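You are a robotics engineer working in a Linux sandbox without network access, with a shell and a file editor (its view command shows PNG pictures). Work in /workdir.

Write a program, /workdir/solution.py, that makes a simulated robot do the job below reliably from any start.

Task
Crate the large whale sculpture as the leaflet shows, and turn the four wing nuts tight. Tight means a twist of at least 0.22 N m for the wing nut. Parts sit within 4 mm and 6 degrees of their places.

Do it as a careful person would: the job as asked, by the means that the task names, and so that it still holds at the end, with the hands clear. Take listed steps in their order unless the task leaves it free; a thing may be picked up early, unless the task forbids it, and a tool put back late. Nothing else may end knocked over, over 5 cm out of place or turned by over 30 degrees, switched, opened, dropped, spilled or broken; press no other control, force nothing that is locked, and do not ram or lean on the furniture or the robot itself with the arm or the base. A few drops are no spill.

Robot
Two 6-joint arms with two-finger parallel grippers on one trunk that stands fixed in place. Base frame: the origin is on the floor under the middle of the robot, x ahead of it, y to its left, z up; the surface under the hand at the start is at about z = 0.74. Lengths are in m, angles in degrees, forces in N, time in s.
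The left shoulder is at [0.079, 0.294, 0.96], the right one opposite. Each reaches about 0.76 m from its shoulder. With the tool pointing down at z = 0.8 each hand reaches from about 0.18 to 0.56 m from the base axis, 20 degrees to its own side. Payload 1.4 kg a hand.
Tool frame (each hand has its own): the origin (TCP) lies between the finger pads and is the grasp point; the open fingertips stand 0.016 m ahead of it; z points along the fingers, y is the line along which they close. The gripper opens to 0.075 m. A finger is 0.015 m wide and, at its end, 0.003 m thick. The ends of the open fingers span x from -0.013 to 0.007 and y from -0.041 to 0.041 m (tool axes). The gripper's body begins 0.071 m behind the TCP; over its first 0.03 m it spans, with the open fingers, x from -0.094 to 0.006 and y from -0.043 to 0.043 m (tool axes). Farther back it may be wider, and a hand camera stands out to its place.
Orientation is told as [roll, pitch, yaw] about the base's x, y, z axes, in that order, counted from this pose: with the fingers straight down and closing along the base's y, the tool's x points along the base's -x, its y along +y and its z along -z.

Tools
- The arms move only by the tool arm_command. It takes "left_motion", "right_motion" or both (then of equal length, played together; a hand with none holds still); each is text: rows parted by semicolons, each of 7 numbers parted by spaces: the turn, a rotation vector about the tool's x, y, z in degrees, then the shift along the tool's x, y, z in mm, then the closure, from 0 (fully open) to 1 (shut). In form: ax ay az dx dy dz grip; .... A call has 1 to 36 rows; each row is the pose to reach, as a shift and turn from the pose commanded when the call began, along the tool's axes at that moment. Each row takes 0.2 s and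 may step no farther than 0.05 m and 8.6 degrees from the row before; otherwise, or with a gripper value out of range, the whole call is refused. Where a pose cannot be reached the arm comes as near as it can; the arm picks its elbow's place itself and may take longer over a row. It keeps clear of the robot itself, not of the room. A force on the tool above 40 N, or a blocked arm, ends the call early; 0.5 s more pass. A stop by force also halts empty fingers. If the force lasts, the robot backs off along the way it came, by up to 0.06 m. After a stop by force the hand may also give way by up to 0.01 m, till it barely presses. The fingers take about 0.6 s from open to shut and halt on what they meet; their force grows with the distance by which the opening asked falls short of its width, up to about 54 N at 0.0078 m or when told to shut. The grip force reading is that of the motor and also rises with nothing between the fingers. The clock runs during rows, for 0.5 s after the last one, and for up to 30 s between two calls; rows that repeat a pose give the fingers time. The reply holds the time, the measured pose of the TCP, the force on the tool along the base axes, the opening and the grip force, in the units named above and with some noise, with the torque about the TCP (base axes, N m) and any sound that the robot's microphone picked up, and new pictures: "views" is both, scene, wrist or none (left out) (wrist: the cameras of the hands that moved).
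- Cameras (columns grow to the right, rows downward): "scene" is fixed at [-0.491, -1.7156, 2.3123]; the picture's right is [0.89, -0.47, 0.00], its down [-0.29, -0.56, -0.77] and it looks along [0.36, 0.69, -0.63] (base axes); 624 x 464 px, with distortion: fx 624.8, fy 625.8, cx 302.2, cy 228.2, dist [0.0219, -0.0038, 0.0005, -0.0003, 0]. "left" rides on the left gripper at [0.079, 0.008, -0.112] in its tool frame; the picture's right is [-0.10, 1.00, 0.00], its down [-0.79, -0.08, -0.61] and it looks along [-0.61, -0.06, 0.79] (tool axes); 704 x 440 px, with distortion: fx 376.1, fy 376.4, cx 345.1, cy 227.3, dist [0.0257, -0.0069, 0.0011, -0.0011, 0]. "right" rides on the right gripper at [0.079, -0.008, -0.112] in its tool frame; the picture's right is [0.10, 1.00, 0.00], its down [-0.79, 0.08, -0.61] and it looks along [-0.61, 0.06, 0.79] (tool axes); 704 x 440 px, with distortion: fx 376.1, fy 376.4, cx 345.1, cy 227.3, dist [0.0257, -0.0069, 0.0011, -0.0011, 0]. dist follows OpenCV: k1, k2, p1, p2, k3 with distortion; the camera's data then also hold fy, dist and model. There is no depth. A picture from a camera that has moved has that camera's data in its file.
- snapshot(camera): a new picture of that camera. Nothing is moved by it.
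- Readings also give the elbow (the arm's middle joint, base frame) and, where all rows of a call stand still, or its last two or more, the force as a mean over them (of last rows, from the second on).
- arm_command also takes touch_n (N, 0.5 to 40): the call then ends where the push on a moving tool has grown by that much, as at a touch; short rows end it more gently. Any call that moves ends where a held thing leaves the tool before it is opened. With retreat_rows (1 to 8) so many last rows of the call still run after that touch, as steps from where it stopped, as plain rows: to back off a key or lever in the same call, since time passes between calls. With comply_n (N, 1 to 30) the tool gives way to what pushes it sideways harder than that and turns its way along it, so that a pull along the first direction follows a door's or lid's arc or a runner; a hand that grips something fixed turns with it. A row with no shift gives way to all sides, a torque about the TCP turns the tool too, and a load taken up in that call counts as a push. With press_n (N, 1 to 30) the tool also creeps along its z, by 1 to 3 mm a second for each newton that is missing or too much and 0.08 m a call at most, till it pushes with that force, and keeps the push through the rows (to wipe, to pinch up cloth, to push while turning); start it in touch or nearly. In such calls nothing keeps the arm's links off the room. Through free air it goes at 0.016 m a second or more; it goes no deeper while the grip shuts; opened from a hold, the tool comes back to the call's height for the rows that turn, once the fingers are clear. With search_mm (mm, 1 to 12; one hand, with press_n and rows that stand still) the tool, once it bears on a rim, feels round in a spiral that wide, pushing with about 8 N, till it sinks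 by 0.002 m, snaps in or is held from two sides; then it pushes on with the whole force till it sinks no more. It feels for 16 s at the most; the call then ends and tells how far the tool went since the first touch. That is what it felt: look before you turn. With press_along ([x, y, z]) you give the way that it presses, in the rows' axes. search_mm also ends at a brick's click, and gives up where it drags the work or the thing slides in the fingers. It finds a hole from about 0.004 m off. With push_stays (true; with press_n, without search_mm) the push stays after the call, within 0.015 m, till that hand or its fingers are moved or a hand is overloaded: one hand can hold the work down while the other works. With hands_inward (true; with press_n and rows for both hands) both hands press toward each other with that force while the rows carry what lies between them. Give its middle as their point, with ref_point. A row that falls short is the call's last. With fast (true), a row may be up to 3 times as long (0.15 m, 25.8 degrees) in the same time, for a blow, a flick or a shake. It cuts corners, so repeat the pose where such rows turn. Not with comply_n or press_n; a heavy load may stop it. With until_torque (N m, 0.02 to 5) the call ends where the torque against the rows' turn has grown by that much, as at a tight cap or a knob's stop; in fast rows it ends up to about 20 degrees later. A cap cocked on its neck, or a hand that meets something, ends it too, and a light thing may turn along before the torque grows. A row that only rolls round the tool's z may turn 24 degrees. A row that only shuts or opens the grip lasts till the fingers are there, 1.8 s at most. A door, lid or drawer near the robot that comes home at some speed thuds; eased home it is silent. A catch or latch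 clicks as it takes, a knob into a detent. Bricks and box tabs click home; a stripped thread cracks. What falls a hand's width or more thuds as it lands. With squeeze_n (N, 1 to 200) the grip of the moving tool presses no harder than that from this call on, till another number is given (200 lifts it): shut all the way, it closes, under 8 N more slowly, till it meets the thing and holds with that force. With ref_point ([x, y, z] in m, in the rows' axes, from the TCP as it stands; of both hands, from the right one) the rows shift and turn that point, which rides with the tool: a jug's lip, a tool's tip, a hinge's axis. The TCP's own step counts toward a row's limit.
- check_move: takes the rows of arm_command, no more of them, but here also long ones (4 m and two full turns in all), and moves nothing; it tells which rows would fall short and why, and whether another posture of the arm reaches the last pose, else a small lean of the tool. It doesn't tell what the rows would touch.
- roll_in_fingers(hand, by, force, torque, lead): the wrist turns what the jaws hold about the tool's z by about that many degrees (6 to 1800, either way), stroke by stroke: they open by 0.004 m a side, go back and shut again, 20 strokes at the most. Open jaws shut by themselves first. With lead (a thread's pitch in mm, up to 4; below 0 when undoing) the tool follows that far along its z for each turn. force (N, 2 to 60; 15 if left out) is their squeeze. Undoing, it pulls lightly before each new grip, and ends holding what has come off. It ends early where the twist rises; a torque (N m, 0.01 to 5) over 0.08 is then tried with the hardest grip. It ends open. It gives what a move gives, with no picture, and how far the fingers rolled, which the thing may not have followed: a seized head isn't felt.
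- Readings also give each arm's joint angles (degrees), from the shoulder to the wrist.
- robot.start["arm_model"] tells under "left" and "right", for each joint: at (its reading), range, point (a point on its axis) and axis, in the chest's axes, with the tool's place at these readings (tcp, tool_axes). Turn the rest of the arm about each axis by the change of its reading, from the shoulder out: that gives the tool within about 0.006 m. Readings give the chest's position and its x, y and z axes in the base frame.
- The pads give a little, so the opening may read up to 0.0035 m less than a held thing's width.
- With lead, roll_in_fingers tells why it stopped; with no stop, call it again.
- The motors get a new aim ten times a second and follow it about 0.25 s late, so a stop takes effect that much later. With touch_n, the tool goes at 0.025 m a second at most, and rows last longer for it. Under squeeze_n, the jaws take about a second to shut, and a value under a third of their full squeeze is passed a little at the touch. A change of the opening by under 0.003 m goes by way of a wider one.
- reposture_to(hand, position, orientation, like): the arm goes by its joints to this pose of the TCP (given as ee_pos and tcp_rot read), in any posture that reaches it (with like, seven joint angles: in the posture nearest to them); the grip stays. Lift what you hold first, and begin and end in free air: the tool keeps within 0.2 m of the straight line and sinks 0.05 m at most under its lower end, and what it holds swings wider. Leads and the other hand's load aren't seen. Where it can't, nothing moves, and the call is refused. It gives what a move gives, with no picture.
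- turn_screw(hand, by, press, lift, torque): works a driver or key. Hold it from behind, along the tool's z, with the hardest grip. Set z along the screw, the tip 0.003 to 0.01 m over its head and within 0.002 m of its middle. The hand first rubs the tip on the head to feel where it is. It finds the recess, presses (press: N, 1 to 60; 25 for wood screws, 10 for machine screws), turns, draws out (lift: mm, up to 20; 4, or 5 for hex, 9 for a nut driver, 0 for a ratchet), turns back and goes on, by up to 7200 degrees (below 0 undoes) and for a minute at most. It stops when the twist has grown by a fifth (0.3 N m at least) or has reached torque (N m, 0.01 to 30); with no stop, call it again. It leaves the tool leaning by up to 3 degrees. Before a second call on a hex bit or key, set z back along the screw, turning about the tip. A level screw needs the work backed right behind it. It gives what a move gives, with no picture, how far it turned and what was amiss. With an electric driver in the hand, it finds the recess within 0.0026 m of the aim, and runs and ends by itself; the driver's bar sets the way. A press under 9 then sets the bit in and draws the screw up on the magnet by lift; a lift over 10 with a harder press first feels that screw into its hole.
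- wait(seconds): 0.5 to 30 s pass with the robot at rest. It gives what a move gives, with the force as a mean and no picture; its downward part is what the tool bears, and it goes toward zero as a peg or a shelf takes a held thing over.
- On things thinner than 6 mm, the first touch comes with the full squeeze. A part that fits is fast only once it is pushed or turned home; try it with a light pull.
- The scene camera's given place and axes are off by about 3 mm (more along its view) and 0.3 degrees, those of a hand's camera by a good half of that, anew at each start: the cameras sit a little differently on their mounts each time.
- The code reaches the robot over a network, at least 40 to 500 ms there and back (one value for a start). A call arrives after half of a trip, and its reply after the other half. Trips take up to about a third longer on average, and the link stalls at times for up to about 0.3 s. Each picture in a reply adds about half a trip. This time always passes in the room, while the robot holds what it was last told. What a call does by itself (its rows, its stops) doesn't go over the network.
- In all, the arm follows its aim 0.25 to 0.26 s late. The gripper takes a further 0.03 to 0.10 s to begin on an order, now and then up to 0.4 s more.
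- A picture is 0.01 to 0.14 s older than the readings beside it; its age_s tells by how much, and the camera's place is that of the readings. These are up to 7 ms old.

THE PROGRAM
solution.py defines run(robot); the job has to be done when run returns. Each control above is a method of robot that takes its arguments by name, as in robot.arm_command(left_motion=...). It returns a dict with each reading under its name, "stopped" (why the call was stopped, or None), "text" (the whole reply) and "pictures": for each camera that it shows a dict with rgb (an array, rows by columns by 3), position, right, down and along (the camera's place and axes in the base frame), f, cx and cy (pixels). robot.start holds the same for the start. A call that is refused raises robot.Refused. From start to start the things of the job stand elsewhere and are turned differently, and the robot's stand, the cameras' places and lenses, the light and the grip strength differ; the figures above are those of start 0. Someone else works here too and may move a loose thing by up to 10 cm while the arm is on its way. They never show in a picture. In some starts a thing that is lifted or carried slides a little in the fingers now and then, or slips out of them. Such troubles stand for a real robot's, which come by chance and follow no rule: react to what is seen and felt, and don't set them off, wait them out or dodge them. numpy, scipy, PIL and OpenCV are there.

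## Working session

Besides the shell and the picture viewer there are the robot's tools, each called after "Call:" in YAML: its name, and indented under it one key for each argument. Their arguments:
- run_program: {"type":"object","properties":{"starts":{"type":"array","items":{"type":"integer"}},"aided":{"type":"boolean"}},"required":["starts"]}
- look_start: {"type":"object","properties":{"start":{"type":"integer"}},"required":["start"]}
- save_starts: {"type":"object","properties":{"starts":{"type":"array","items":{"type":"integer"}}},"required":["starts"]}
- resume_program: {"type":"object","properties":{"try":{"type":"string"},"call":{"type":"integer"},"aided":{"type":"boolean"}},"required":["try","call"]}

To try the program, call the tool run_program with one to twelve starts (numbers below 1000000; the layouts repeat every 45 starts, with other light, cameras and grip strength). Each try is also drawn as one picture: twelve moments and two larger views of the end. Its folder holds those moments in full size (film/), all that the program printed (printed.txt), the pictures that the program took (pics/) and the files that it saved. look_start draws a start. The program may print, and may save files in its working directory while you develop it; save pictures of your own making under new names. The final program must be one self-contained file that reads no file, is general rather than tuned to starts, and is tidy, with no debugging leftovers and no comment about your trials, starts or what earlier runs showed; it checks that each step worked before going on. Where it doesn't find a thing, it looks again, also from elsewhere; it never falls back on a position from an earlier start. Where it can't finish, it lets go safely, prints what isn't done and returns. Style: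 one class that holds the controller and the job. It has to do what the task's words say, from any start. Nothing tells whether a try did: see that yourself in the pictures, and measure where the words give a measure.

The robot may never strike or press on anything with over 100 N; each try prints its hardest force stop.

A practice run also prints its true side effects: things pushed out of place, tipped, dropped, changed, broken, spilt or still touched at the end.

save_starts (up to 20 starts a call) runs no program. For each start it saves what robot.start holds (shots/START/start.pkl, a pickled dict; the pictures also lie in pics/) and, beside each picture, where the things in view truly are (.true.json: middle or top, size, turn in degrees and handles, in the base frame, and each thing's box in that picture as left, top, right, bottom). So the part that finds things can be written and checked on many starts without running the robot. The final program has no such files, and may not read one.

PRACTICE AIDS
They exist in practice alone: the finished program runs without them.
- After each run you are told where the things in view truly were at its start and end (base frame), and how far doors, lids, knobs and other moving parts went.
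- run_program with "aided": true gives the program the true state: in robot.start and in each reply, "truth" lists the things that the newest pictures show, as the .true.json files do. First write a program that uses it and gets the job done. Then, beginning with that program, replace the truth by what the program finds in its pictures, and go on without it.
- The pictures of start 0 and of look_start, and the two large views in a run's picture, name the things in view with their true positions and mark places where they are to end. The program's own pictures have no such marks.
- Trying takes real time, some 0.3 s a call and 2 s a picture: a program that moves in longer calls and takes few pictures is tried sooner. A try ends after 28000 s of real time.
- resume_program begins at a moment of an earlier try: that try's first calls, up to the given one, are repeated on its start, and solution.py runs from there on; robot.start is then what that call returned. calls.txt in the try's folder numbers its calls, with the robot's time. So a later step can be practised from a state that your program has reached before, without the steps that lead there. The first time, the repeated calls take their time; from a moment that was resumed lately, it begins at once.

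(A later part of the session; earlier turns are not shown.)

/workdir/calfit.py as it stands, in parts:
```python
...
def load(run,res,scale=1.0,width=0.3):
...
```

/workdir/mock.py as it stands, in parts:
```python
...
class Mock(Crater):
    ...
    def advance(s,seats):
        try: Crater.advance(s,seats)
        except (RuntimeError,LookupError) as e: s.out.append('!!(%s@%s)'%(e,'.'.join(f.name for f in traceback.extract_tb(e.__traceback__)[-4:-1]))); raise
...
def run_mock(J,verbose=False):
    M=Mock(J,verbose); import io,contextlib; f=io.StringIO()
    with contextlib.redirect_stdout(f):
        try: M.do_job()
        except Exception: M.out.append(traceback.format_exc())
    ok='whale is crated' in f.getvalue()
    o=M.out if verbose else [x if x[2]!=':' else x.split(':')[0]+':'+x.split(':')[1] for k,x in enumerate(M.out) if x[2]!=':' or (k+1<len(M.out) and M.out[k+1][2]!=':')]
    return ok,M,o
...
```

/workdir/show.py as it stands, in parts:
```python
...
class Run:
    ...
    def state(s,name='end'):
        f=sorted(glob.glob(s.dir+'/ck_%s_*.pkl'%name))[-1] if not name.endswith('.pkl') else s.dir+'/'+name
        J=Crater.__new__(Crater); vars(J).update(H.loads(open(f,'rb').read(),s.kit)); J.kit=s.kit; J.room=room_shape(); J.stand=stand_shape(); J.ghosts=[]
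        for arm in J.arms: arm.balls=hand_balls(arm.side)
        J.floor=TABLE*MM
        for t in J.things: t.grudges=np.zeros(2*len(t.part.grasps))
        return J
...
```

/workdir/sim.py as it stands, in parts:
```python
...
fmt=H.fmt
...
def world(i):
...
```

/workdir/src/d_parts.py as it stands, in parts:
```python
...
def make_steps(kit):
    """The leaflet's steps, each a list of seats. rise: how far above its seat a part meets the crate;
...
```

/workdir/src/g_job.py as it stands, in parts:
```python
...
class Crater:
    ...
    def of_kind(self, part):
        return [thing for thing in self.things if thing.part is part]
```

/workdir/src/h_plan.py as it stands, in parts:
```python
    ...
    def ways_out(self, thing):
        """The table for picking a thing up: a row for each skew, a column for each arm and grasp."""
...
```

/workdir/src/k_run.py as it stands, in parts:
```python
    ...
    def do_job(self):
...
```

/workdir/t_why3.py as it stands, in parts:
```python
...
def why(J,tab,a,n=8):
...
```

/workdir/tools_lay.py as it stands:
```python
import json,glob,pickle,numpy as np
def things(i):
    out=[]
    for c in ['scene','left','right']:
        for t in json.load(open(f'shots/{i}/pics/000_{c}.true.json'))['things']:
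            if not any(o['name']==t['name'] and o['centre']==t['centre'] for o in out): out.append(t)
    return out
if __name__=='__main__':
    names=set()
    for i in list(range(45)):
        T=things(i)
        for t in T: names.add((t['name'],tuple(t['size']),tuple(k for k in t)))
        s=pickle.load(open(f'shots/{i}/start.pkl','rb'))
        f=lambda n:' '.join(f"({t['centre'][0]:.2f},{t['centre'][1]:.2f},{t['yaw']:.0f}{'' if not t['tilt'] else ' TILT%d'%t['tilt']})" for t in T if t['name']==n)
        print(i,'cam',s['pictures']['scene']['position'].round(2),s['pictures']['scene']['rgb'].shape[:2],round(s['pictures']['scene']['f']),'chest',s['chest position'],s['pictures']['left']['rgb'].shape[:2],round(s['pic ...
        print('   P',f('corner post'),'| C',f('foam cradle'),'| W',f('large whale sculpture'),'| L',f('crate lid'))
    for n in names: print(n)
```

```bash
cd /workdir && cat src/d_parts.py; cat harness.py
```

```text
# ---------------------------------------------------------------- the kit (millimetres)

TABLE = -25.7
RODS = [(x, y) for x in (63, -63) for y in (118, -118)]
ROD_TOP = 111.5
SLOTS = (22.0, -64.0)
SUNK = -4.8                 # the floor of the slots and sockets
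POST_TOP = SUNK + 95
LID_TOP = POST_TOP + 9.5
RACK_FLOOR = 6.0
NUT_TRAVEL = (106.9, 100.7)  # the height of a nut's foot where the thread starts, and on the lid
PITCH = 1.0


def base_shape():
    """The plate with its sockets, slots and rods, and the four corner stops round it."""
    plate = rectangle(168, 278)
    pieces = prism(plate, -11, 0) + block(plate, TABLE, SUNK)
    top = [(-29.5, 29.5, 30.6, 139), (-29.5, 29.5, -55.4, 13.4), (-29.5, 29.5, -139, -72.6)]
    for s in (1, -1):
        top += [(29.5 * s, 48.4 * s, -139, 139), (29.5 * s, 84 * s, -103.4, 103.4), (77.6 * s, 84 * s, -139, 139),
                (-84, 84, 132.6 * s, 139 * s)]
    for x0, x1, y0, y1 in top:
        pieces += block([(x, y) for x in (x0, x1) for y in (y0, y1)], -11, 0)
    for x, y in RODS:
        pieces += pocket(rectangle(29.2, 29.2, x, y), -SUNK) + block(circle(2.7, x, y, 6), SUNK, ROD_TOP)
        pieces += tube((x, y, 0, 2.8), (x, y, 85, 2.8)) + tube((x, y, 88, 2.95), (x, y, 109, 2.95))
        pieces += rim(circle(2.2, x, y, 6), ROD_TOP, hollow=True)
        pieces += block(rectangle(43, 50, 81.5 * np.sign(x), 120 * np.sign(y)), TABLE, -14)
    for y in SLOTS:
        pieces += pocket(rectangle(59, 17.2, 0, y), -SUNK)
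    return make_shape(pieces, 3.5)


def post_shape():
    """Its grooves face +x and +y."""
    a, g, d = 14, 4.5, 7.5
    section = [(-a, -a), (a, -a), (a, -g), (d, -g), (d, g), (a, g), (a, a), (g, a), (g, d), (-g, d), (-g, a), (-a, a)]
    pieces = prism(section, 0, 95, 1.0) + rim(circle(3.5), 95, 1, True) + rim(circle(3.5), 0, -1, True)
    for x0, y0, x1, y1 in ((-a, -a, d, d), (0, -a, a, -g), (-a, 0, -g, a), (g, g, a, a)):
        pieces += block([(x0, y0), (x1, y0), (x1, y1), (x0, y1)], 0.5, 94.5)
    return make_shape(pieces, 2.5)


def cradle_shape():
    half = [(28.7, 0.3), (28.7, 35.3), (22.6, 35.3), (4.5, 20.8)]
    pieces = prism(half + [(-x, z) for x, z in half[::-1]], -7.8, 7.8) + block(rectangle(58, 21, 0, 10.5), -8, 8)
    for s in (1, -1):
        pieces += block([(4.5 * s, 0), (29 * s, 0), (29 * s, 35.5), (22.6 * s, 35.5), (4.5 * s, 21)], -8, 8)
    return make_shape(stood_up(pieces), 2.0)


def slat_pieces(length):
    a, e = length / 2, length / 2 - 13.8
    half = [(e, 4.5), (e, 0.3), (a, 0.3), (a, 43.7), (e, 43.7), (e, 39.5)]
    pieces = prism(half + [(-x, z) for x, z in half[::-1]], -4, 4) + block(rectangle(length, 35, 0, 22), -4, 4)
    for s in (1, -1):
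        pieces += block(rectangle(a - e, 44, s * (a + e) / 2, 22), -4, 4)
    return stood_up(pieces)


def rack_places():
    return [flat(0, 34 * (k - 1.5), RACK_FLOOR) for k in range(4)]


def rack_shape(length, filled):
    pieces = prism(rectangle(length, 136), 0, 16.5) + block(rectangle(length, 136), 0, 16.2)
    for place in rack_places() if filled else ():
        pieces += moved(slat_pieces(length), place)
    return make_shape(pieces, 4.0)


def lid_shape():
    top, bar = LID_TOP - POST_TOP, rectangle(21.2, 130)
    pieces = prism(rectangle(272, 162), 0, top) + prism(bar, top, 30.5) + block(bar, top, 31)
    pieces += block(rectangle(272, 40), 0, top)
    for s in (1, -1):
        pieces += rim(rectangle(192, 21, 0, 30.5 * s), top, hollow=True)
        pieces += block(rectangle(272, 40, 0, 61 * s), 0, top) + block(rectangle(40, 162, 116 * s), 0, top)
        for r in (1, -1):
            pieces += rim(circle(3.85, 118 * s, 63 * r, 8), top, hollow=True)
    return make_shape(pieces, 4.0)


def nut_shape():
    wing = np.array([(7.6, 2.5), (13.2, 4.8), (17.8, 11), (17.5, 16.3), (14.6, 18.3), (9.3, 16.1), (6.5, 9)])
    pieces = tube((0, 0, 0.5, 7.9), (0, 0, 8.3, 7.8)) + block(circle(7.7, n=10), 0, 8.8) + rim(circle(3.4), 8.8, hollow=True)
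    pieces += rim(circle(7.7, n=16), 8.8) + rim(circle(7.8, n=16), 0, -1) + rim(circle(3.4), 0, -1, True)
    for yaw in (0, 180):
        pieces += moved(stood_up(prism(wing, -1.7, 1.7) + block(wing, -1.8, 1.8)), flat(0, 0, 0, yaw))
    return make_shape(pieces, 1.5)


def whale_shape():
    """Its head points along +x."""
    wide = 1.11
    body = [(-54, 28.8, 3.5), (-44, 24.6, 5.5), (-32, 21.2, 8.5), (-18, 20, 12.2), (0, 20.6, 16.8), (20, 20.1, 19.7),
            (40, 20.2, 19.9), (54, 19, 18.9), (66, 17.7, 14.4), (74, 17.6, 10), (79, 18, 5.8)]
    fins = [[(50.7, 23, 12.1), (43.9, 35.6, 8.2), (33.6, 42.8, 6), (9.2, 51.2, 2.3), (20.2, 36.2, 4.2), (30.5, 22, 12.7)],
            [(-51.8, 5, 28.1), (-62.5, 22.2, 30.3), (-80.6, 38, 33.2), (-76.3, 18.8, 31.7), (-70.5, 0, 31.6)]]
    pieces = tube(*[(x, 0, z, r) for x, z, r in body])
    rings = [[(x, y * wide, z + up) for y, up in circle(0.95 * r, n=10)] for x, z, r in [*body[::2], (83, 18, 2)]]
    for a, b in zip(rings, rings[1:]):
        pieces += solid(a + b)
    for fin in fins:
        for s in (1, -1):
            points = np.array(fin, float) * (1, s, 1)
            pieces += [piece for a, b in zip(points, points[1:]) for piece in edge(a, b, EZ, -EZ)]
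            pieces += solid(np.vstack([points + 0.3 * EZ, points - 0.3 * EZ]))
    return make_shape(pieces, 3.0, wide)


def hold(point, axis, width, cost, depth=5.0, rough=False, across=None, skew=(90, 90, 90), span=45):
    """A way to pinch a part: the point lies between the pads, depth ahead of the TCP and across it along the tool's x,
    and the fingers close along axis. They may come to it askew by so many degrees about the part's axes, and then open
    wider by span for each radian. A rough hold will do for fetching the part but not for fitting it."""
    return Record(point=np.array(point, float), axis=unit(axis), width=width, cost=cost, rough=rough, skew=np.radians(skew),
                  span=span, pad=np.array([depth / 4 - 4 if across is None else across, 0, depth]))


def make_part(name, shape, colour, holds=(), twins=(), lying=(), period=180, guises=(0,), skews=(), weight=0.0,
              snug=(0.7, 0.7, 0.6, 1.2, 1.2, 1.2), deck=None):
    """twins: axes of half turns that leave it the same; lying: turns that bring it to its other ways of resting;
    guises: yaws at which it looks much the same; skews: turns that the closing fingers may give it;
    snug: how near to its seat it comes to rest, in millimetres and degrees; deck: the height of a face that things may lie on."""
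    corners = np.vstack(shape.corners)
    rests = [pose()] + [pose(-np.r_[(R @ shape.middle)[:2], (corners @ R.T)[:, 2].min()], R)
                        for R in (Rotation.from_euler("xyz", angles, degrees=True).as_matrix() for angles in lying)]
    grasps = []
    for h in holds:
        middles, radii = spread_hand(hand_balls(0), (h.width + 3) * MM)
        for y in (h.axis, -h.axis):
            z = turn(np.outer(np.arange(0, 360, 6) * DEG, y)) @ unit(np.cross(y, np.cross(y, EZ if abs(y[2]) < 0.9 else EY)))
            R = np.stack([np.cross(y, z), np.broadcast_to(y, z.shape), z], -1)
            G = pose((h.point - R @ h.pad) * MM, R)
            clear = (distance(shape, apply(G, middles)) > radii).all(1)
            grasps += [(T, h.point * MM, h.width * MM, h.cost, h.rough, h.skew, h.span * MM) for T in G[clear]]
    grasps, pinches, widths, costs, rough, most_skew, spans = map(np.array, zip(*grasps)) if grasps else [()] * 7
    return Record(name=name, shape=shape, colour=colour, rests=rests, period=period * DEG, weight=weight,
                  twins=[pose()] + [swung(pose(), unit(axis) * np.pi, shape.middle) for axis in twins],
                  guises=[flat(0, 0, 0, yaw) for yaw in guises], grasps=grasps, pinches=pinches, widths=widths, costs=costs,
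                  rough=rough, deck=deck, snug=np.array(snug), most_skew=most_skew, spans=spans,
                  skews=[np.zeros(3)] + [np.array(skew) * sign * DEG for skew in skews for sign in (1, -1)])


def make_kit():
    kit = Record(base=make_part("base", base_shape(), "wood", deck=0.0))
    kit.cradle = make_part(
        "cradle", cradle_shape(), "grey", twins=[EZ], lying=[(90, 0, 0), (0, 90, 0), (180, 0, 0)],
        skews=[EZ * 12, EZ * 24, EZ * 36, EZ * 48, EX * 15, EX * 30, (20, 0, 20), (20, 0, -20), (15, 0, 36), (15, 0, -36)],
        holds=[hold((0, 0, 14), EY, 16, 0), *[hold((x, 0, 22), EY, 16, 0.4) for x in (17, -17)],
               hold((0, 0, 24), EX, 58, 0.5, 5, True, skew=(30, 0, 12)), hold((0, 0, 29), EX, 58, 2, 11, True, skew=(30, 0, 12)),
               *[hold((x, 0, 28), EY, 16, 1, 11, True) for x in (24, -24)],
               *[hold((x, 0, 32), EY, 16, 3, 13.5, True, across) for x in (26, -26) for across in (3, -2)]])
    kit.whale = make_part(
        "whale", whale_shape(), "red", period=360, weight=1.0, lying=[(180, 0, 0)], skews=[EZ * 12, EZ * 24],
        snug=(1.5, 1, 1, 3, 3, 1.5),
        holds=[*[hold((x, 0, 23), turn(EX * roll) @ EY, 44, abs(x - 24) / 20 + 4 * abs(roll))
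                 for x in (14, 24, 34) for roll in (0, 0.2, -0.2, 0.4, -0.4)],
               *[hold((-26, 0, 21), turn(EX * roll) @ EY, 25, 3, 8, True) for roll in (0, 0.4, -0.4, 0.6, -0.6, 0.8, -0.8)]])
    kit.post = make_part(
        "post", post_shape(), "wood", period=360, guises=(0, 90, 180, 270), twins=[(1, 1, 0)], weight=0.4,
        lying=[(90, 0, 0), (-90, 0, 0)], skews=[EZ * 12, EZ * 24, *[axis * angle for axis in (EX, EY) for angle in (15, 33, 48)]],
        holds=[hold((0, 0, z), axis, 28, abs(z - 47.5) / 80 + (depth > 5), depth) for axis in (EX, EY)
               for z, depth in ((7, 10), (12, 5), (30, 5), (47.5, 5), (65, 5), (83, 5), (88, 10))])
    kit.racks = {}
    for name, length, along in (("long", 220, (0, 25, -25, 50, -50, 70, -70)), ("short", 110, (0, 14, -14, 28, -28))):
        setattr(kit, name, make_part(
            name + " slat", make_shape(slat_pieces(length), 3.0), "wood", twins=[EZ, EX, EY], lying=[(90, 0, 0)],
            weight=length / 500, snug=(0.7, 0.7, 0.6, 1.5, 0.4, 0.4),
            holds=[*[hold((x, 0, z), EY, 8, (x / 40) ** 2, 6) for x in along for z in (30, 14)],
                   *[hold((x, 0, 22), EZ, 35, 1, 13, True) for x in along[:5]]]))
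        kit.racks[name] = [make_part(name + " rack", rack_shape(length, filled), "wood", deck=16.5) for filled in (True, False)]
    kit.lid = make_part(
        "lid", lid_shape(), "wood", twins=[EZ], weight=2.0, skews=[EY * 6, EY * 12], snug=(0.7, 0.7, 0.6, 0.3, 0.3, 0.4),
        deck=LID_TOP - POST_TOP,
        holds=[hold((0, y, z), EX, 21, abs(y) / 10 + (z - 23) / 6) for y in (0, 12, -12) for z in (23, 26)])
    kit.nut = make_part(
        "nut", nut_shape(), "grey", twins=[EZ], snug=(0.6, 0.6, 1, 2, 2, 10),
        lying=[(90, 0, 0), (90, 15, 0), (90, -15, 0), (122, 0, 0)],
        skews=[EZ * 15, EZ * 30, EZ * 45, *[(roll, 0, yaw) for roll in (15, 30, 42) for yaw in (0, 20, -20, 40, -40)]],
        holds=[hold((0, 0, 6), EY, 16, 0, 11.5, skew=(0, 0, 45)), hold((0, 0, 6), EY, 16, 0.7, 12.7, across=3.2, skew=(0, 0, 45)),
               hold((0, 0, 13), EX, 35.6, 1.5, 9, skew=(0, 0, 15), span=10),
               *[hold((14.5 * s, 0, 13.5), EY, 3.6, 2, 12, True, skew=(42, 0, 40), span=5) for s in (1, -1)],
               *[hold((13 * s, 0, 12), (-0.75 * s, 0, 0.66), 11, 6, 13, True, skew=(0, 0, 20), span=0) for s in (1, -1)]])
    return kit


def make_steps(kit):
    """The leaflet's steps, each a list of seats. rise: how far above its seat a part meets the crate;
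    releases: from how far above its seat, and at what lean, the part may be left to slide home."""
    def seat(part, x, y, z, yaw, mouth, releases=((0, 0),)):
        return Record(part=part, T=flat(x, y, z, yaw), rise=(mouth - z) * MM, releases=np.array(releases) * (MM, DEG),
                      slant=(8 if part is kit.whale else 3.8 if part is kit.cradle else 5.5) * DEG, thing=None, done=False, foreseen=False)

    def slats(z):
        most = POST_TOP - 15 - z
        releases = [(drop, 0) for drop in np.linspace(0, most, 3 if z else 5)]
        releases += [(most + more, lean * s) for more, lean in ((0, 3.5), (3, 5.5)) for s in (1, -1)]
        return ([seat(kit.long, x, 0, z, 90, POST_TOP, releases) for x in (63, -63)]
                + [seat(kit.short, 0, y, z, 0, POST_TOP, releases) for y in (118, -118)])

    return {"cradles": [seat(kit.cradle, 0, y, SUNK, 0, 0) for y in SLOTS],
            "whale": [seat(kit.whale, 0, 0, 15, -90, 32)],
            "posts": [seat(kit.post, x, y, SUNK, yaw, ROD_TOP) for (x, y), yaw in zip(RODS, (180, 90, 270, 0))],
            "lower slats": slats(0), "upper slats": slats(44),
            "lid": [seat(kit.lid, 0, 0, POST_TOP, 90, ROD_TOP)],
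            "wing nuts": [seat(kit.nut, x, y, NUT_TRAVEL[0], 0, ROD_TOP) for x, y in RODS]}


def stand_shape():
    """The robot's own platform, the arms' feet and the mast, in the robot's frame."""
    pieces = block(rectangle(300, 846, 13), 785, 878) + block(circle(60, -60, n=6), 878, 1600)
    for y in (300, -300):
        pieces += block(circle(70, 55, y, 8), 878, 1020)
    return make_shape(pieces, 10.0)


def room_shape():
    """What stands round the work: the wall on the left and the leaflet with the box beside it."""
    leaflet = solid([(x, y, z) for y in (-260, 270) for x, z in ((252, TABLE), (397, 235), (480, TABLE))])
    return make_shape(leaflet + block(rectangle(1500, 100, 0, 650), -300, 900)
                      + block(rectangle(200, 340, 420, 430), TABLE, 90), 10.0)


PLATFORM_EDGE = np.array([0.163, 0, 0.878])
PLATE_POINTS = np.array([(x, y, 0) for x in (-70, -25, 25, 70) for y in (-125, -80, -25, 45, 90, 125)]) * MM
import glob,pickle,sys,time,json,os,io,traceback
os.environ.setdefault('OMP_NUM_THREADS','1');os.environ.setdefault('OPENBLAS_NUM_THREADS','1')
_src=''.join(open(_f).read() for _f in sorted(glob.glob('/workdir/src/*.py')))
import linecache; linecache.cache['all.py']=(len(_src),None,_src.splitlines(True),'all.py')
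exec(compile(_src,'all.py','exec'))
cv2.setNumThreads(1)
np.set_printoptions(precision=2,suppress=True,linewidth=200)
U6=np.repeat([MM,DEG],3)
def parts_of(kit):
    d={p.name:p for p in vars(kit).values() if isinstance(p,Record)}
    for n,(a,b) in kit.racks.items(): d[n+' rack']=a; d[n+' rack empty']=b
    return d
def dumps(obj,kit):
    ids={id(p):n for n,p in parts_of(kit).items()}
    f=io.BytesIO(); P=pickle.Pickler(f); P.persistent_id=lambda o:ids.get(id(o)) if isinstance(o,Record) else None; P.dump(obj); return f.getvalue()
def loads(b,kit):
    P=pickle.Unpickler(io.BytesIO(b)); d=parts_of(kit); P.persistent_load=lambda n:d[n]; return P.load()
def fmt(T): return '(%.1f %.1f %.1f|%s)'%(*(T[:3,3]/MM),' '.join('%.1f'%a for a in Rotation.from_matrix(T[:3,:3]).as_euler('xyz',degrees=True)))
def tilt(T): return np.degrees(np.arccos(-T[2,2]))
def describe(p):
    G=p.thing.part.grasps[p.grasp]; sk=norm(offset(G,p.reach)[3:])/DEG
    s='%s%.0f'%(p.arm.name[0],tilt(p.thing.T@p.reach))+('s%.0f'%sk if sk>1 else '')+('R' if p.thing.part.rough[p.grasp] else '')
    if p.meeting is not None: s+='><%.0f,%.0f'%(tilt(p.meeting@G),tilt(p.meeting@p.thing.part.grasps[p.second])); G=p.thing.part.grasps[p.second]
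    if p.seat: s+='/%.0f'%tilt(p.seat.T@p.end.way@G)+('v%.0f'%(p.end.drop/MM) if p.end.drop else '')+('L' if p.end.lean else '')
    else: s+='*'
    return s+':%.1f'%p.cost
SKIP=('survey','robot','kit','room','stand','log','shots','last_view','out','t0')
class Dev(Crater):
    def __init__(self,robot,resume=None):
        self.log=[];self.shots=[];self.last_view=None;self.n=0;self.clock=0;self.out=open('trace.txt','a');self.t0=time.time()
        if resume is None: Crater.__init__(self,robot); return
        self.robot,self.kit,self.room,self.stand=robot,make_kit(),room_shape(),stand_shape()
        vars(self).update(loads(open(resume,'rb').read(),self.kit))
        for arm in self.arms: arm.lookouts=lookouts(arm.side); arm.balls=hand_balls(arm.side)
        new=make_steps(self.kit); self.ghosts=[]; self.floor=TABLE*MM
        for t in self.things: t.grudges=np.zeros(2*len(t.part.grasps))
        for name,seats in self.steps.items():
            for a,b in zip(seats,new[name]): vars(a).update(vars(b),thing=a.thing,done=getattr(a,'done',bool(a.thing)))
        print('resumed',resume,self.clock,robot.start['clock'])
    def say(self,*a,show=False):
        s='[%d %.0f] '%(self.n,self.clock)+' '.join(str(x) for x in a); self.out.write(s+'\n'); self.out.flush()
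        if show: print(s)
    def flush_view(self):
        v=self.last_view
        if v is not None:
            self.shots.append(dict(n=v.n,arm=v.arm.name,T=self.tool(v.arm)@v.arm.mount,mount=v.arm.mount,q=v.q,width=v.arm.width,prior=v.prior,T0=v.T0,tag=getattr(v,'tag',''),
                things=[(t.part,self.where(t)) for t in self.things],free=np.packbits(v.free)[::1].tobytes() if False else cv2.imencode('.png',v.free)[1]))
            self.last_view=None
    def call(self,control,**a):
        self.flush_view()
        r=Crater.call(self,control,**a); self.n+=1; self.clock=r['clock']
        self.log.append((self.n,control,a,{k:v for k,v in r.items() if k!='pictures'},[self.tool(x) for x in self.arms],[x.aim for x in self.arms]))
        if r.get('stopped'): self.say('STOPPED',control,r['stopped'])
        if 'out of reach' in r['text']: self.say('SHORT',[l for l in r['text'].split('\n') if 'out of reach' in l])
        if 'sound' in r['text'].lower(): self.say('SOUND',[l for l in r['text'].split('\n') if 'sound' in l.lower()])
        return r
    def picture(self,arm):
        v=Crater.picture(self,arm); v.n=self.n; v.prior=[self.where(t) for t in self.things]; v.T0=v.T; v.q=arm.q; self.last_view=v; return v
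    def track(self,view,thing,*a,**k):
        T0=inv(self.tool(view.arm))@self.where(thing); f=Crater.track(self,view,thing,*a,**k)
        if f.seen: self.say('  track',view.arm.name,thing.part.name,'ok' if f.found else 'NO','share %.2f seen %.0f sur %.0f'%(f.share,f.seen,getattr(f,'surprise',0)),offset(T0,inv(self.tool(view.arm))@self.where(thing))/U6)
        return f
    def detect(self,views,part,*a,**k):
        t=time.process_time(); F=Crater.detect(self,views,part,*a,**k)
        self.say('detect',part.name,'%.1fs'%(time.process_time()-t),*['\n      %s share %.2f merit %.0f lead %.0f'%(fmt(f.T),f.share,f.merit,f.lead) for f in F]); return F
    def note(self,arm,tag,miss):
        self.say(tag,*(miss/MM).round(1),'F',arm.force.round(0),'w %.1f'%(arm.width/MM))
    def settle(self,arm,goal,within,*a,**k):
        n=self.n; m=Crater.settle(self,arm,goal,within,*a,**k); self.say('settle %.2f in %d'%(m/MM,self.n-n)); return m
    def carry(self,m):
        self.say('MOVE',m.thing.part.name,fmt(m.thing.T),describe(m),'pinch',m.thing.part.pinches[m.grasp]/MM,'to',fmt(m.seat.T if m.seat else m.spot))
        Crater.carry(self,m)
    def advance(self,seats):
        try: Crater.advance(self,seats)
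        except Exception as e: self.say('TROUBLE',repr(e),traceback.extract_tb(e.__traceback__)[-2].name); raise
        finally: self.checkpoint(seats[0].part.name[:4])
    def survey(self):
        Crater.survey(self); self.checkpoint('survey')
    def search(self,views,thing,*a,**k):
        T0=self.where(thing); r=Crater.search(self,views,thing,*a,**k); self.say('  search',thing.part.name,r,offset(T0,self.where(thing))/U6); return r
    def plan_stroke(self,nut):
        arm,tools=Crater.plan_stroke(self,nut); self.say('STROKE',arm.name,fmt(nut.T),5*len(tools)-5,'tilt %.0f'%np.degrees(np.arccos(-tools[0][2,2]))); return arm,tools
    def claim(self,arm,thing,k):
        Crater.claim(self,arm,thing,k); self.say('grip w %.1f'%(arm.width/MM))
    def checkpoint(self,name):
        self.flush_view()
        open('ck_%s_%d.pkl'%(name,self.n),'wb').write(dumps({k:v for k,v in vars(self).items() if k not in SKIP},self.kit)); self.save()
    def save(self):
        self.flush_view()
        open('log.pkl','wb').write(dumps((self.log,self.shots),self.kit))
def guarded(J,f):
    try: f()
    except Exception as e:
        J.say(traceback.format_exc()); print(traceback.format_exc()[-300:])
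    J.checkpoint('end'); J.say('end cpu %.0f wall %.0f'%(time.process_time(),time.time()-J.t0),show=True)
```

```bash
cd /workdir && sleep 420; cat tmp/mockA.txt tmp/mockB.txt
```

```text
0 OK 36s 614 po:r18/18 nohelp lo:l0/0 nohelp lo:l0/0 nohelp sh:l30/30v31 nohelp
2 OK 30s 663
4 OK 33s 653 lo:r54/54 HIT-2arm@pick.travel
6 OK 29s 641 lo:r60/60v75L tamp-r
8 OK 26s 628
10 OK 32s 657
12 OK 31s 675 wh:r46R* HIT-3thing@pick lo:r42/42v75L tamp-r
14 OK 28s 617 lo:l6/6 nohelp
16 FAIL 30s 645 wh:l46R><46,37/61 HIT-17arm@hand_over lo:r42><44,70/72v78L tamp-r nu:l24/24 !!(no hand can bring a nut to its place@advance)
18 OK 32s 662 sh:l60/60v75L tamp-r
20 OK 27s 639 cr:l30/30 nohelp
22 OK 43s 677 lo:r48/48v75L tamp-r
24 OK 38s 670
036_start90 FAIL 10s 137 po:l0/0 !!(no hand can bring a post to its place@advance)
036_start94 OK 40s 701 po:l72/72 HIT-12thing@post_helper.travel lo:r54/54v78L tamp-r nu:l12/12 LIM2@screw_down.travel
036_start96 OK 29s 640
039_start106 OK 35s 714 wh:l46R><46,37/61 HIT-17arm@hand_over lo:r48><75,53/78v78L tamp-r
1 OK 27s 621
3 OK 31s 642
5 OK 32s 640 lo:l18/18 nohelp
7 OK 28s 616 lo:r36/36v19 HIT-8arm@pick.travel HIT-7arm@pick.travel
9 OK 32s 623 cr:l36/36 nohelp lo:l6/6 nohelp
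11 OK 38s 679 nu:r0/0 HIT-2arm@let_go.back_off
13 OK 36s 670 cr:l48/48 nohelp
15 OK 47s 676
17 OK 26s 611 cr:l42/42 nohelp sh:l60/60v75 nohelp tamp-r
```

```bash
cd /workdir; ps aux | grep mock | head; cat tmp/mockA.txt tmp/mockB.txt
```

```text
agent    11965  0.0  0.0   4320  2636 ?        S    08:36   0:00 grep mock
0 OK 36s 614 po:r18/18 nohelp lo:l0/0 nohelp lo:l0/0 nohelp sh:l30/30v31 nohelp
2 OK 30s 663
4 OK 33s 653 lo:r54/54 HIT-2arm@pick.travel
6 OK 29s 641 lo:r60/60v75L tamp-r
8 OK 26s 628
10 OK 32s 657
12 OK 31s 675 wh:r46R* HIT-3thing@pick lo:r42/42v75L tamp-r
14 OK 28s 617 lo:l6/6 nohelp
16 FAIL 30s 645 wh:l46R><46,37/61 HIT-17arm@hand_over lo:r42><44,70/72v78L tamp-r nu:l24/24 !!(no hand can bring a nut to its place@advance)
18 OK 32s 662 sh:l60/60v75L tamp-r
20 OK 27s 639 cr:l30/30 nohelp
22 OK 43s 677 lo:r48/48v75L tamp-r
24 OK 38s 670
26 OK 40s 637
28 OK 33s 638
30 OK 34s 633
32 FAIL 8s 148 po:r36s12/36 !!(list index out of range@advance.advance)
34 OK 38s 721 cr:r50s30/42 HIT-4thing@pick po:l57s15/42 HIT-4thing@put_in lo:r60><87,53/78v78L tamp-r sh:l60/60v56 HIT-2thing@look_at.travel
36 OK 29s 641 cr:l48s24/48 nohelp sh:r60/60v56 !!(there is no clear way for the right arm@carry.put_in.travel)
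38 OK 36s 687
40 OK 31s 657
42 OK 41s 609 cr:l36/36 nohelp sh:l54/54v56 nohelp
44 OK 42s 707
036_start90 FAIL 10s 137 po:l0/0 !!(no hand can bring a post to its place@advance)
036_start94 OK 40s 701 po:l72/72 HIT-12thing@post_helper.travel lo:r54/54v78L tamp-r nu:l12/12 LIM2@screw_down.travel
036_start96 OK 29s 640
039_start106 OK 35s 714 wh:l46R><46,37/61 HIT-17arm@hand_over lo:r48><75,53/78v78L tamp-r
1 OK 27s 621
3 OK 31s 642
5 OK 32s 640 lo:l18/18 nohelp
7 OK 28s 616 lo:r36/36v19 HIT-8arm@pick.travel HIT-7arm@pick.travel
9 OK 32s 623 cr:l36/36 nohelp lo:l6/6 nohelp
11 OK 38s 679 nu:r0/0 HIT-2arm@let_go.back_off
13 OK 36s 670 cr:l48/48 nohelp
15 OK 47s 676
17 OK 26s 611 cr:l42/42 nohelp sh:l60/60v75 nohelp tamp-r
19 OK 33s 628
21 OK 23s 613
23 OK 37s 688 lo:r48/48v78L tamp-r
25 OK 32s 684 lo:r48/48v78L tamp-r
27 OK 34s 699 lo:r48/48v78L tamp-r sh:r60/60v75 tamp-r
29 OK 26s 639
31 OK 32s 704 lo:r48/48v75L tamp-r
33 OK 33s 650
35 OK 42s 741 lo:r48/48v78L tamp-r
37 OK 34s 636
39 OK 35s 643 lo:l18/18 nohelp
41 OK 26s 613 lo:l12/12 nohelp sh:l30/30v75 nohelp tamp-r lo:l6/6 nohelp sh:l30/30v31 nohelp
43 OK 39s 700
```

```bash
cd /workdir && cat sim.py; cat t_why3.py; cat > q.py <<'E'
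from mock import *
J=sim.world(32)
M=Mock(J,True)
import io,contextlib
def adv(seats):
    try: Crater.advance(M,seats)
    except IndexError: traceback.print_exc(); raise
M.advance=adv
try: M.do_job()
except Exception: pass
print(*M.out)
for t in M.things: print(t.part.name,fmt(t.T),bool(t.seat),t.lost)
E
python q.py 2>&1 | tail -60
```

```text
from dev import *
import harness as H, tools_lay
fmt=H.fmt
BASES=pickle.load(open('/workdir/tmp/bases.pkl','rb'))
KIT=make_kit()
def world(i):
    J=Crater.__new__(Crater); J.kit=kit=KIT; J.room=room_shape(); J.stand=stand_shape(); J.steps=make_steps(kit)
    J.arms=[Record(name=n,side=s,at=k*ARM_STATES,balls=hand_balls(s),q=PARKED.copy(),play=np.zeros(6),sag=np.zeros(6),grip=0,held=None,width=0.0,
        mount=np.array([[.1*s,-.79,-.61,.079],[1,.08*s,.06*s,-.008*s],[0,-.61,.79,-.112],[0,0,0,1]])) for k,(n,s) in enumerate((('left',-1),('right',1)))]
    J.left,J.right=J.arms
    J.x=np.zeros(2*ARM_STATES); J.P=np.eye(2*ARM_STATES)*1e-8; b=BASES[i%45]
    for a in J.arms: J.x[a.at+30:a.at+33]=-b
    J.things=[]; J.ghosts=[]; J.floor=TABLE*MM; J.base=J.add_thing(kit.base,pose(),np.zeros((6,6))); J.bench=np.array([[-0.215,-0.6],[0.268,0.55]])
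    T=tools_lay.things(i%45); names={'foam cradle':kit.cradle,'large whale sculpture':kit.whale,'corner post':kit.post,'crate lid':kit.lid}
    Z=np.zeros((6,6))
    for t in T:
        if t['name'] in names:
            c=(np.array(t['centre'])-b)/MM; J.add_thing(names[t['name']],flat(c[0],c[1],TABLE,t['yaw']),Z)
    for n in ('long','short'):
        S=[t for t in T if t['name']==n+' slat']
        if len(S)<4: print('  only',len(S),n,end='')
        if not S: continue
        c=(np.mean([t['centre'] for t in S],0)-b)/MM; R=flat(c[0],c[1],TABLE,S[0]['yaw'])
        J.add_thing(kit.racks[n][1],R,Z)
        for p in rack_places(): J.add_thing(getattr(kit,n),R@p,Z)
    rng=np.random.default_rng(i)
    while len(J.of_kind(kit.nut))<4:
        P=flat(rng.uniform(-220,207),rng.uniform(-290,200),TABLE,rng.uniform(0,180))
        if P[0,3]+b[0]>0.2 and min(distance(s,apply(inv(Q),P[:3,3]+EZ*0.005)) for s,Q in J.scenery())>0.035: J.add_thing(kit.nut,P,Z)
    return J
def tilt(T): return np.degrees(np.arccos(-T[2,2]))
def describe(J,p):
    G=p.thing.part.grasps[p.grasp]; sk=norm(offset(G,p.reach)[3:])/DEG
    s='%s%.0f'%(p.arm.name[0],tilt(p.thing.T@p.reach))+('s%.0f'%sk if sk>1 else '')+('R' if p.thing.part.rough[p.grasp] else '')
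    if p.meeting is not None: s+='><%.0f,%.0f'%(tilt(p.meeting@G),tilt(p.meeting@p.thing.part.grasps[p.second])); G=p.thing.part.grasps[p.second]
    if p.seat: s+='/%.0f'%tilt(p.seat.T@p.end.way@G)+('v%.0f'%(p.end.drop/MM) if p.end.drop else '')+('L' if p.end.lean else '')
    else: s+='*'
    return s+':%.1f'%p.cost
def dry(i,prep=None):
    J=world(i); out=[]; bad=[]
    if prep: prep(J)
    names=list(J.steps)
    for name,seats in J.steps.items():
        o=[]
        if name!='wing nuts':
            for _ in range(4):
                p=J.plan_ahead(seats,[s for n in ('lid','wing nuts') if names.index(n)>names.index(name) for s in J.steps[n]])
                if p is None: break
                o.append('<early '+p.thing.part.name+'>'+describe(J,p)); p.thing.T=p.spot
        for part in {id(s.part):s.part for s in seats}.values():
            for _ in range(10):
                op=[s for s in seats if s.part is part and not s.thing]; loose=[t for t in J.of_kind(part) if not t.seat]
                if not op or not loose: break
                p=J.plan(op)
                if not np.isfinite(p.cost):
                    p.outs=[J.ways_out(t) for t in loose]; p.ways=[J.ways_in(loose[0],s) for s in op]
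                    o.append('X[out %s in %s]'%('/'.join(''.join('LR'[a] for a in(0,1) if np.isfinite(J.cheapest([x],np.where(x.arms[0]==a,0,np.inf))[0])) or '-' for x in p.outs),'/'.join(''.join('LR'[a] for a in(0,1) if np.isfinite(J.cheapest([w],np.where(w.arms[0]==a,0,np.inf))[0])) or '-' for w in p.ways)))
                    bad.append(name+':'+part.name[:5]+o[-1])
                    for s,t in zip(op,loose): s.thing=t; t.seat=s; t.T=s.T; s.done=True
                    break
                o.append(('' if p.thing.part is part else '<'+p.thing.part.name+'>')+describe(J,p))
                if p.seat: p.seat.thing=p.thing; p.thing.seat=p.seat; p.thing.T=p.seat.T; p.seat.done=True
                else: p.thing.T=p.spot
            else: bad.append(name+' LOOP')
        hard=[x for x in o if x[0]!='X' and (float(x.split(':')[1])>7 or '*' in x)]
        if hard: bad.append(name[:3]+'{'+' '.join(hard[:4])+'}')
        out.append(name[:5]+' '+' '.join(o))
    return out,bad
if __name__=='__main__':
    for i in eval(sys.argv[1]):
        t=time.time(); out,bad=dry(i)
        print(i,BASES[i][:2].round(2),'%.0fs'%(time.time()-t),*(['\n     '+o for o in out] if len(sys.argv)>2 else bad),flush=True)
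from show import *
def fresh(J):
    for arm in J.arms: arm.lookouts=lookouts(arm.side)
    return J
def why(J,tab,a,n=8):
    arm=J.arms[a]; own=tab.arms==a; T=tab.tools[own]; rise=tab.rise[own]; op=tab.openings[own]; C=tab.costs[own]
    poses=np.array([T,shifted(T,np.outer(rise,EZ)),T@pose(EZ*-STANDOFF)]); q=J.readings_for(arm,poses)
    room=np.minimum(q-LIMITS[0],LIMITS[1]-q)/DEG; worst=room.min((0,2)); worst[T[:,2,2]>0.1]=-999
    ok=np.flatnonzero(worst>2); print(arm.name,'feasible',len(ok),'of',len(T))
    if not len(ok): return
    G=np.array([J.clearance(arm,q[:,ok],op[ok],sc,beside=PARKED).min(0)/MM for sc in ([],[(J.base.part.shape,pose())],J.obstacles(tab.thing,J.base))])
    idx=np.argwhere(own)
    for j in np.argsort(-G.min(0))[:n]:
        k=ok[j]; r,c=idx[k]; g=c%len(tab.thing.part.grasps)
        print('  tilt %.0f row %d pinch'%(H.tilt(T[k]),r),tab.thing.part.pinches[g]/MM,'w %.0f'%(tab.thing.part.widths[g]/MM),'z',T[k][:3,2],'y',T[k][:3,1],'room %.0f j%d'%(worst[k],room[:,k].min(0).argmin()+1),'gaps none/base/rest',G[:,j].round(0),'cost %.1f'%C[k])
if __name__=='__main__':
    R=Run('034_start60'); J=R.state(); nut=[t for t in J.of_kind(J.kit.nut) if not t.seat][0]; print(fmt(nut.T),apply(inv(J.root(J.right)),nut.T[:3,3]))
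    for a in (0,1): why(J,J.ways_out(nut),a)
    R=Run('034_start45'); J=R.state(); 
    for p in [t for t in J.of_kind(J.kit.post) if not t.seat]:
        print(fmt(p.T),apply(inv(J.root(J.right)),p.T[:3,3]))
        for a in (0,1): why(J,J.ways_out(p),a,5)
Traceback (most recent call last):
  File "/workdir/q.py", line 6, in adv
    try: Crater.advance(M,seats)
         ~~~~~~~~~~~~~~^^^^^^^^^
  File "all.py", line 2546, in advance
    move = move or self.plan([seat for seat in seats if seat.part is part])
                   ~~~~~~~~~^^^^^^^^^^^^^^^^^^^^^^^^^^^^^^^^^^^^^^^^^^^^^^^
  File "all.py", line 1869, in plan
    ways = [self.ways_in(outs[0].thing, seat) for seat in seats]
                         ~~~~^^^
IndexError: list index out of range
Giving up: list index out of range
Not done: posts, lower slats, upper slats, lid, wing nuts

   cr:r48/48:1.9 
   cr:r15s15/0:3.4 
   wh:l36*:4.5 
   wh:r54/54:0.7 
   po:r48/48:0.4 
   po:r42/42:0.3 
   po:r36s12/36:2.3
base (0.0 0.0 0.0|0.0 0.0 0.0) False False
cradle (0.0 22.0 -4.8|0.0 0.0 0.0) True False
cradle (0.0 -64.0 -4.8|0.0 0.0 0.0) True False
whale (0.0 0.0 15.0|0.0 0.0 -90.0) True False
post (63.0 118.0 -4.8|0.0 0.0 180.0) True False
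post (-63.0 118.0 -4.8|0.0 0.0 -90.0) True False
post (-63.0 -118.0 -4.8|0.0 0.0 0.0) True False
lid (33.0 -441.0 -25.7|0.0 0.0 -21.0) False False
long rack (-37.8 233.0 -25.7|0.0 0.0 1.0) False False
long slat (-36.9 182.0 -19.7|0.0 0.0 1.0) False False
long slat (-37.5 216.0 -19.7|0.0 0.0 1.0) False False
long slat (-38.0 250.0 -19.7|0.0 0.0 1.0) False False
long slat (-38.6 284.0 -19.7|0.0 0.0 1.0) False False
short rack (-19.8 422.2 -25.7|0.0 0.0 -11.0) False False
short slat (-29.5 372.2 -19.7|0.0 0.0 -11.0) False False
short slat (-23.0 405.6 -19.7|0.0 0.0 -11.0) False False
short slat (-16.5 438.9 -19.7|0.0 0.0 -11.0) False False
short slat (-10.0 472.3 -19.7|0.0 0.0 -11.0) False False
nut (-151.6 -9.6 -25.7|0.0 0.0 67.9) False False
nut (166.4 -285.7 -25.7|0.0 0.0 82.7) False False
nut (127.0 181.3 -25.7|0.0 0.0 29.0) False False
nut (-191.5 -216.8 -25.7|0.0 0.0 58.8) False False
```

```bash
cd /workdir && cat > q.py <<'E'
from mock import *
from t_why3 import why
J=Run('036_start90',sim.KIT).state('survey'); J.steps=make_steps(J.kit)
ok,M,o=run_mock(J,True); print(*o)
for t in M.things: print(t.part.name,fmt(t.T),bool(t.seat),t.lost)
for p in [t for t in M.of_kind(M.kit.post) if not t.seat]:
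    for a in (0,1): why(M,M.ways_out(p),a,6)
E
python q.py 2>&1 | tail -60; ls runs | grep -E 'start(0|45|90)$'; cat runs/036_start90/printed.txt | tail -30
```

```text
   cr:l0/0:1.1 
   cr:r6/6:1.2 
   wh:l6s12/6:2.4 
   po:r42/42:0.3 
   po:r18/18:0.1 
   po:l0/0:0.4 !!(no hand can bring a post to its place@advance)
base (0.0 0.0 0.0|0.0 0.0 0.0) False False
long rack (-72.7 251.6 -26.6|0.3 0.0 177.4) False False
short rack (-62.4 435.4 -24.4|0.8 -0.1 21.9) False False
lid (6.8 -479.1 -25.6|0.3 -0.1 179.9) False False
whale (0.0 0.0 15.0|0.0 0.0 -90.0) True False
post (-63.0 118.0 -4.8|0.0 0.0 -90.0) True False
post (63.0 -118.0 -4.8|0.0 0.0 90.0) True False
post (-63.0 -118.0 -4.8|0.0 0.0 0.0) True False
cradle (0.0 -64.0 -4.8|0.0 0.0 0.0) True False
cradle (0.0 22.0 -4.8|0.0 0.0 0.0) True False
nut (-176.8 73.1 -25.5|-0.1 -0.1 143.5) False False
nut (184.1 200.9 -26.0|-0.1 0.0 111.1) False False
nut (-122.9 -85.2 -25.8|-0.0 -0.0 112.4) False False
nut (139.3 -284.5 -25.8|-0.1 0.1 73.9) False False
long slat (-70.4 302.5 -20.8|0.3 0.0 177.4) False False
long slat (-72.0 268.6 -20.7|0.3 0.0 177.4) False False
long slat (-73.5 234.6 -20.5|0.3 0.0 177.4) False False
long slat (-75.1 200.7 -20.3|0.3 0.0 177.4) False False
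short slat (-43.4 388.0 -19.1|0.8 -0.1 21.9) False False
short slat (-56.1 419.5 -18.7|0.8 -0.1 21.9) False False
short slat (-68.8 451.1 -18.2|0.8 -0.1 21.9) False False
short slat (-81.5 482.6 -17.7|0.8 -0.1 21.9) False False
post (-0.0 -0.0 -1000.0|0.0 0.0 0.0) False False
left feasible 0 of 12816
right feasible 0 of 12816
009_start0
010_start0
031_start45
034_start45
035_start0
036_start90
[80 289] end cpu 131 wall 429
['post']
```

```bash
cd /workdir && cat > q.py <<'E'
from mock import *
from t_why3 import why
J=Run('036_start90',sim.KIT).state('survey'); J.steps=make_steps(J.kit)
L=pickle.load(open('tmp/lying.pkl','rb')); print(type(L), fmt(L) if isinstance(L,np.ndarray) else L)
p=J.of_kind(J.kit.post)[-1]; p.T=L; p.lost=False
ok,M,o=run_mock(J,True); print(ok,*o)
E
python q.py 2>&1 | tail -60; cat runs/036_start90/trace.txt | grep -A6 'detect post' | head -40; ls runs | tail -30
```

```text
<class 'numpy.ndarray'> (-185.5 -119.0 -11.9|5.1 84.7 -8.6)
False 
   cr:l0/0:1.1 
   cr:r6/6:1.2 
   wh:l6s12/6:2.4 
   po:r30/30:1.0 
   po:r18/18:0.1 
   po:r0/0:0.4 !!(no hand can bring a post to its place@advance)
[28 63] detect post 7.1s 
      (-124.8 -29.9 -24.3|-0.1 0.0 -14.2) share 0.96 merit 203 lead 59 
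      (138.1 -198.7 -25.5|0.0 -0.1 43.7) share 0.94 merit 157 lead 55 
      (-99.7 -253.2 -25.8|0.2 -0.0 -165.0) share 0.95 merit 154 lead 42
[28 63] detect post 5.1s
[28 63] detect cradle 3.0s 
      (174.3 5.6 -24.8|-0.3 0.2 141.0) share 0.97 merit 108 lead 108 
      (164.3 111.9 -24.8|-0.1 -0.0 48.9) share 0.95 merit 89 lead 89
[28 63] detect nut 2.7s 
      (-176.8 73.1 -25.5|-0.1 -0.1 143.5) share 0.87 merit 67 lead 67 
      (184.1 200.9 -26.0|-0.1 0.0 111.1) share 0.93 merit 33 lead 33 
--
[38 115] detect post 4.2s
[38 115] detect post 6.1s
[42 136]   track right base ok share 1.00 seen 59 sur 0 [-0.53 -0.56 -0.91 -0.09  0.03  0.01]
[44 139]   track right base ok share 0.97 seen 236 sur 0 [-0.48  0.19 -0.46 -0.02  0.02 -0.01]
[46 144]   track right base ok share 0.90 seen 115 sur 3 [-0.72  2.85 -0.47  0.18  0.16  0.06]
[48 145]   track right base ok share 0.88 seen 115 sur 0 [-0.13  0.12 -0.24 -0.01  0.04 -0.01]
[48 145] detect post 6.6s
[48 145] detect post 8.4s
[50 162]   track right base ok share 0.88 seen 168 sur 0 [-0.23 -0.04 -0.07  0.06  0.07 -0.04]
[53 172]   track left base ok share 0.98 seen 218 sur 1 [-0.76  0.56 -0.48  0.08  0.06  0.  ]
[56 181]   track right base ok share 0.87 seen 207 sur 0 [-0.56 -0.06 -0.53 -0.    0.1   0.03]
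[60 194] detect post 7.6s
[60 194] detect post 11.4s
[64 223]   track right base ok share 0.89 seen 399 sur 2 [-0.15 -0.64 -1.26 -0.13  0.17 -0.09]
[66 229]   track right base ok share 0.94 seen 18 sur 1 [ 0.25  1.13  0.87  0.15 -0.07  0.01]
[71 243]   track left base ok share 0.96 seen 28 sur 0 [ 0.83  0.    0.43 -0.03 -0.07  0.04]
[71 243] detect post 8.8s
[71 243] detect post 14.2s
[76 279]   track left base ok share 0.96 seen 205 sur 0 [-0.27  0.12 -0.24  0.02  0.01 -0.02]
[80 289]   track left base ok share 0.99 seen 17 sur 0 [ 0.23  0.73 -0.24  0.05 -0.    0.03]
[80 289] detect post 10.7s
[80 289] detect post 15.7s
[80 289] end cpu 131 wall 429
034_start60
034_start66
035_start0
035_start46
036_start100
036_start101
036_start90
036_start91
036_start92
036_start93
036_start94
036_start95
036_start96
036_start97
036_start98
036_start99
037_start52
038_start52
039_start102
039_start103
039_start104
039_start105
039_start106
039_start107
039_start108
039_start109
039_start110
039_start111
039_start112
039_start113
```

View /workdir/start0/pics/000_scene.png

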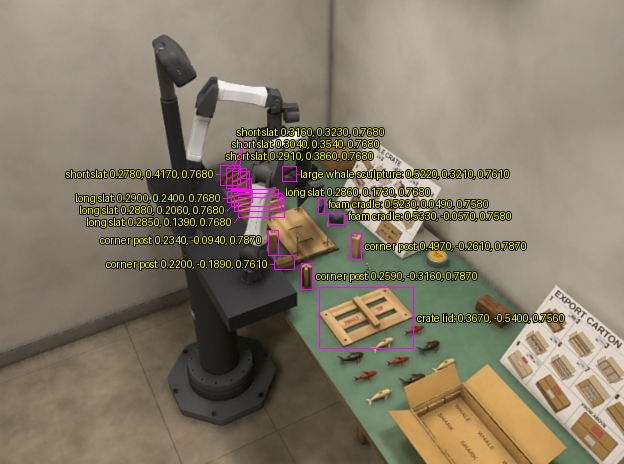

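```bash
cd /workdir && cat show.py; cat t_truth.py; python - <<'E'
import tools_lay
for t in tools_lay.things(0): print({k:t[k] for k in t if k in('name','centre','size','yaw')})
E
python t_truth.py 036_start90 post 0 81 | head -40
```

```text
from dev import *
import harness as H
class Run:
    def __init__(s,name,kit=None):
        s.dir='/workdir/runs/'+name; s.kit=kit or make_kit(); s.log,s.shots=H.loads(open(s.dir+'/log.pkl','rb').read(),s.kit)
    def view(s,sh):
        if isinstance(sh,int): sh=[x for x in s.shots if x['n']==sh][0]
        N=[e[0] for e in s.log if 'views' in e[2]]; F=sorted(glob.glob(s.dir+'/pics/*.png'),key=lambda f:int(f.split('/')[-1].split('_')[0]))[-len(N):]
        f=F[N.index(sh['n'])][:-4]; assert f.endswith(sh['arm'])
        p=json.load(open(f+'.json')); p=p.get('camera',p)
        p['rgb']=cv2.imread(f+'.png')[...,::-1]; p.setdefault('f',p.get('fx'))
        v=make_view(p); v.T=sh['T']; v.free=cv2.imdecode(sh['free'],0); v.sh=sh; v.rgb=p['rgb']; v.items=[(pt.shape,T) for pt,T in sh['things']]; v.arm=Record(mat=None)
        return v
    def state(s,name='end'):
        f=sorted(glob.glob(s.dir+'/ck_%s_*.pkl'%name))[-1] if not name.endswith('.pkl') else s.dir+'/'+name
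        J=Crater.__new__(Crater); vars(J).update(H.loads(open(f,'rb').read(),s.kit)); J.kit=s.kit; J.room=room_shape(); J.stand=stand_shape(); J.ghosts=[]
        for arm in J.arms: arm.balls=hand_balls(arm.side)
        J.floor=TABLE*MM
        for t in J.things: t.grudges=np.zeros(2*len(t.part.grasps))
        return J
fmt=H.fmt
if __name__=='__main__':
    # show.py run n1,n2,.. [cols] [scale] [crop x0,y0,x1,y1] [raw]
    R=Run(sys.argv[1]); a=sys.argv[2]
    ns=[x['n'] for x in R.shots if int(a.split('-')[0])<=x['n']<=int(a.split('-')[1])] if '-' in a else [int(x) for x in a.split(',')]
    cols=int(sys.argv[3]) if len(sys.argv)>3 else 3; sc=float(sys.argv[4]) if len(sys.argv)>4 else 0.7
    crop=[int(x) for x in sys.argv[5].split(',')] if len(sys.argv)>5 and ',' in sys.argv[5] else None
    ims=[]
    for n in ns:
        v=R.view(n); ims.append(draw(v,[] if 'raw' in sys.argv else v.items,max(sc,1),crop,rgb=v.rgb,mask='mask' in sys.argv))
    sheet(ims,'/workdir/tmp/a.png',cols,min(sc,1),ns)
from show import *
# t_truth.py run name n0 n1 : truth entries in crate frame
R=Run(sys.argv[1]); last=None
for n,control,a,r,tools,aims in R.log:
    if int(sys.argv[3])<=n<=int(sys.argv[4]) and r.get('truth'):
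        s=[{k:v for k,v in t.items() if k not in('name','size','box','boxes','handles')} for t in r['truth'] if sys.argv[2] in t['name']]
        if s and s!=last: print(n,s)
        last=s or last
{'name': 'foam cradle', 'centre': [0.523, 0.049, 0.758], 'size': [0.058, 0.016, 0.036], 'yaw': -131.0}
{'name': 'foam cradle', 'centre': [0.533, -0.057, 0.758], 'size': [0.058, 0.016, 0.036], 'yaw': 141.0}
{'name': 'large whale sculpture', 'centre': [0.522, 0.321, 0.761], 'size': [0.166, 0.1, 0.041], 'yaw': 130.0}
{'name': 'corner post', 'centre': [0.22, -0.189, 0.761], 'size': [0.028, 0.028, 0.095], 'yaw': 0.0}
{'name': 'corner post', 'centre': [0.259, -0.316, 0.787], 'size': [0.028, 0.028, 0.095], 'yaw': -165.0}
{'name': 'corner post', 'centre': [0.234, -0.094, 0.787], 'size': [0.028, 0.028, 0.095], 'yaw': -15.0}
{'name': 'corner post', 'centre': [0.497, -0.261, 0.787], 'size': [0.028, 0.028, 0.095], 'yaw': 44.0}
{'name': 'long slat', 'centre': [0.29, 0.24, 0.768], 'size': [0.22, 0.008, 0.044], 'yaw': -3.0}
{'name': 'long slat', 'centre': [0.288, 0.206, 0.768], 'size': [0.22, 0.008, 0.044], 'yaw': -3.0}
{'name': 'long slat', 'centre': [0.286, 0.173, 0.768], 'size': [0.22, 0.008, 0.044], 'yaw': -3.0}
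{'name': 'long slat', 'centre': [0.285, 0.139, 0.768], 'size': [0.22, 0.008, 0.044], 'yaw': -3.0}
{'name': 'short slat', 'centre': [0.278, 0.417, 0.768], 'size': [0.11, 0.008, 0.044], 'yaw': 22.0}
{'name': 'short slat', 'centre': [0.291, 0.386, 0.768], 'size': [0.11, 0.008, 0.044], 'yaw': 22.0}
{'name': 'short slat', 'centre': [0.304, 0.354, 0.768], 'size': [0.11, 0.008, 0.044], 'yaw': 22.0}
{'name': 'short slat', 'centre': [0.316, 0.323, 0.768], 'size': [0.11, 0.008, 0.044], 'yaw': 22.0}
{'name': 'crate lid', 'centre': [0.367, -0.54, 0.756], 'size': [0.272, 0.162, 0.032], 'yaw': 0.0}
```

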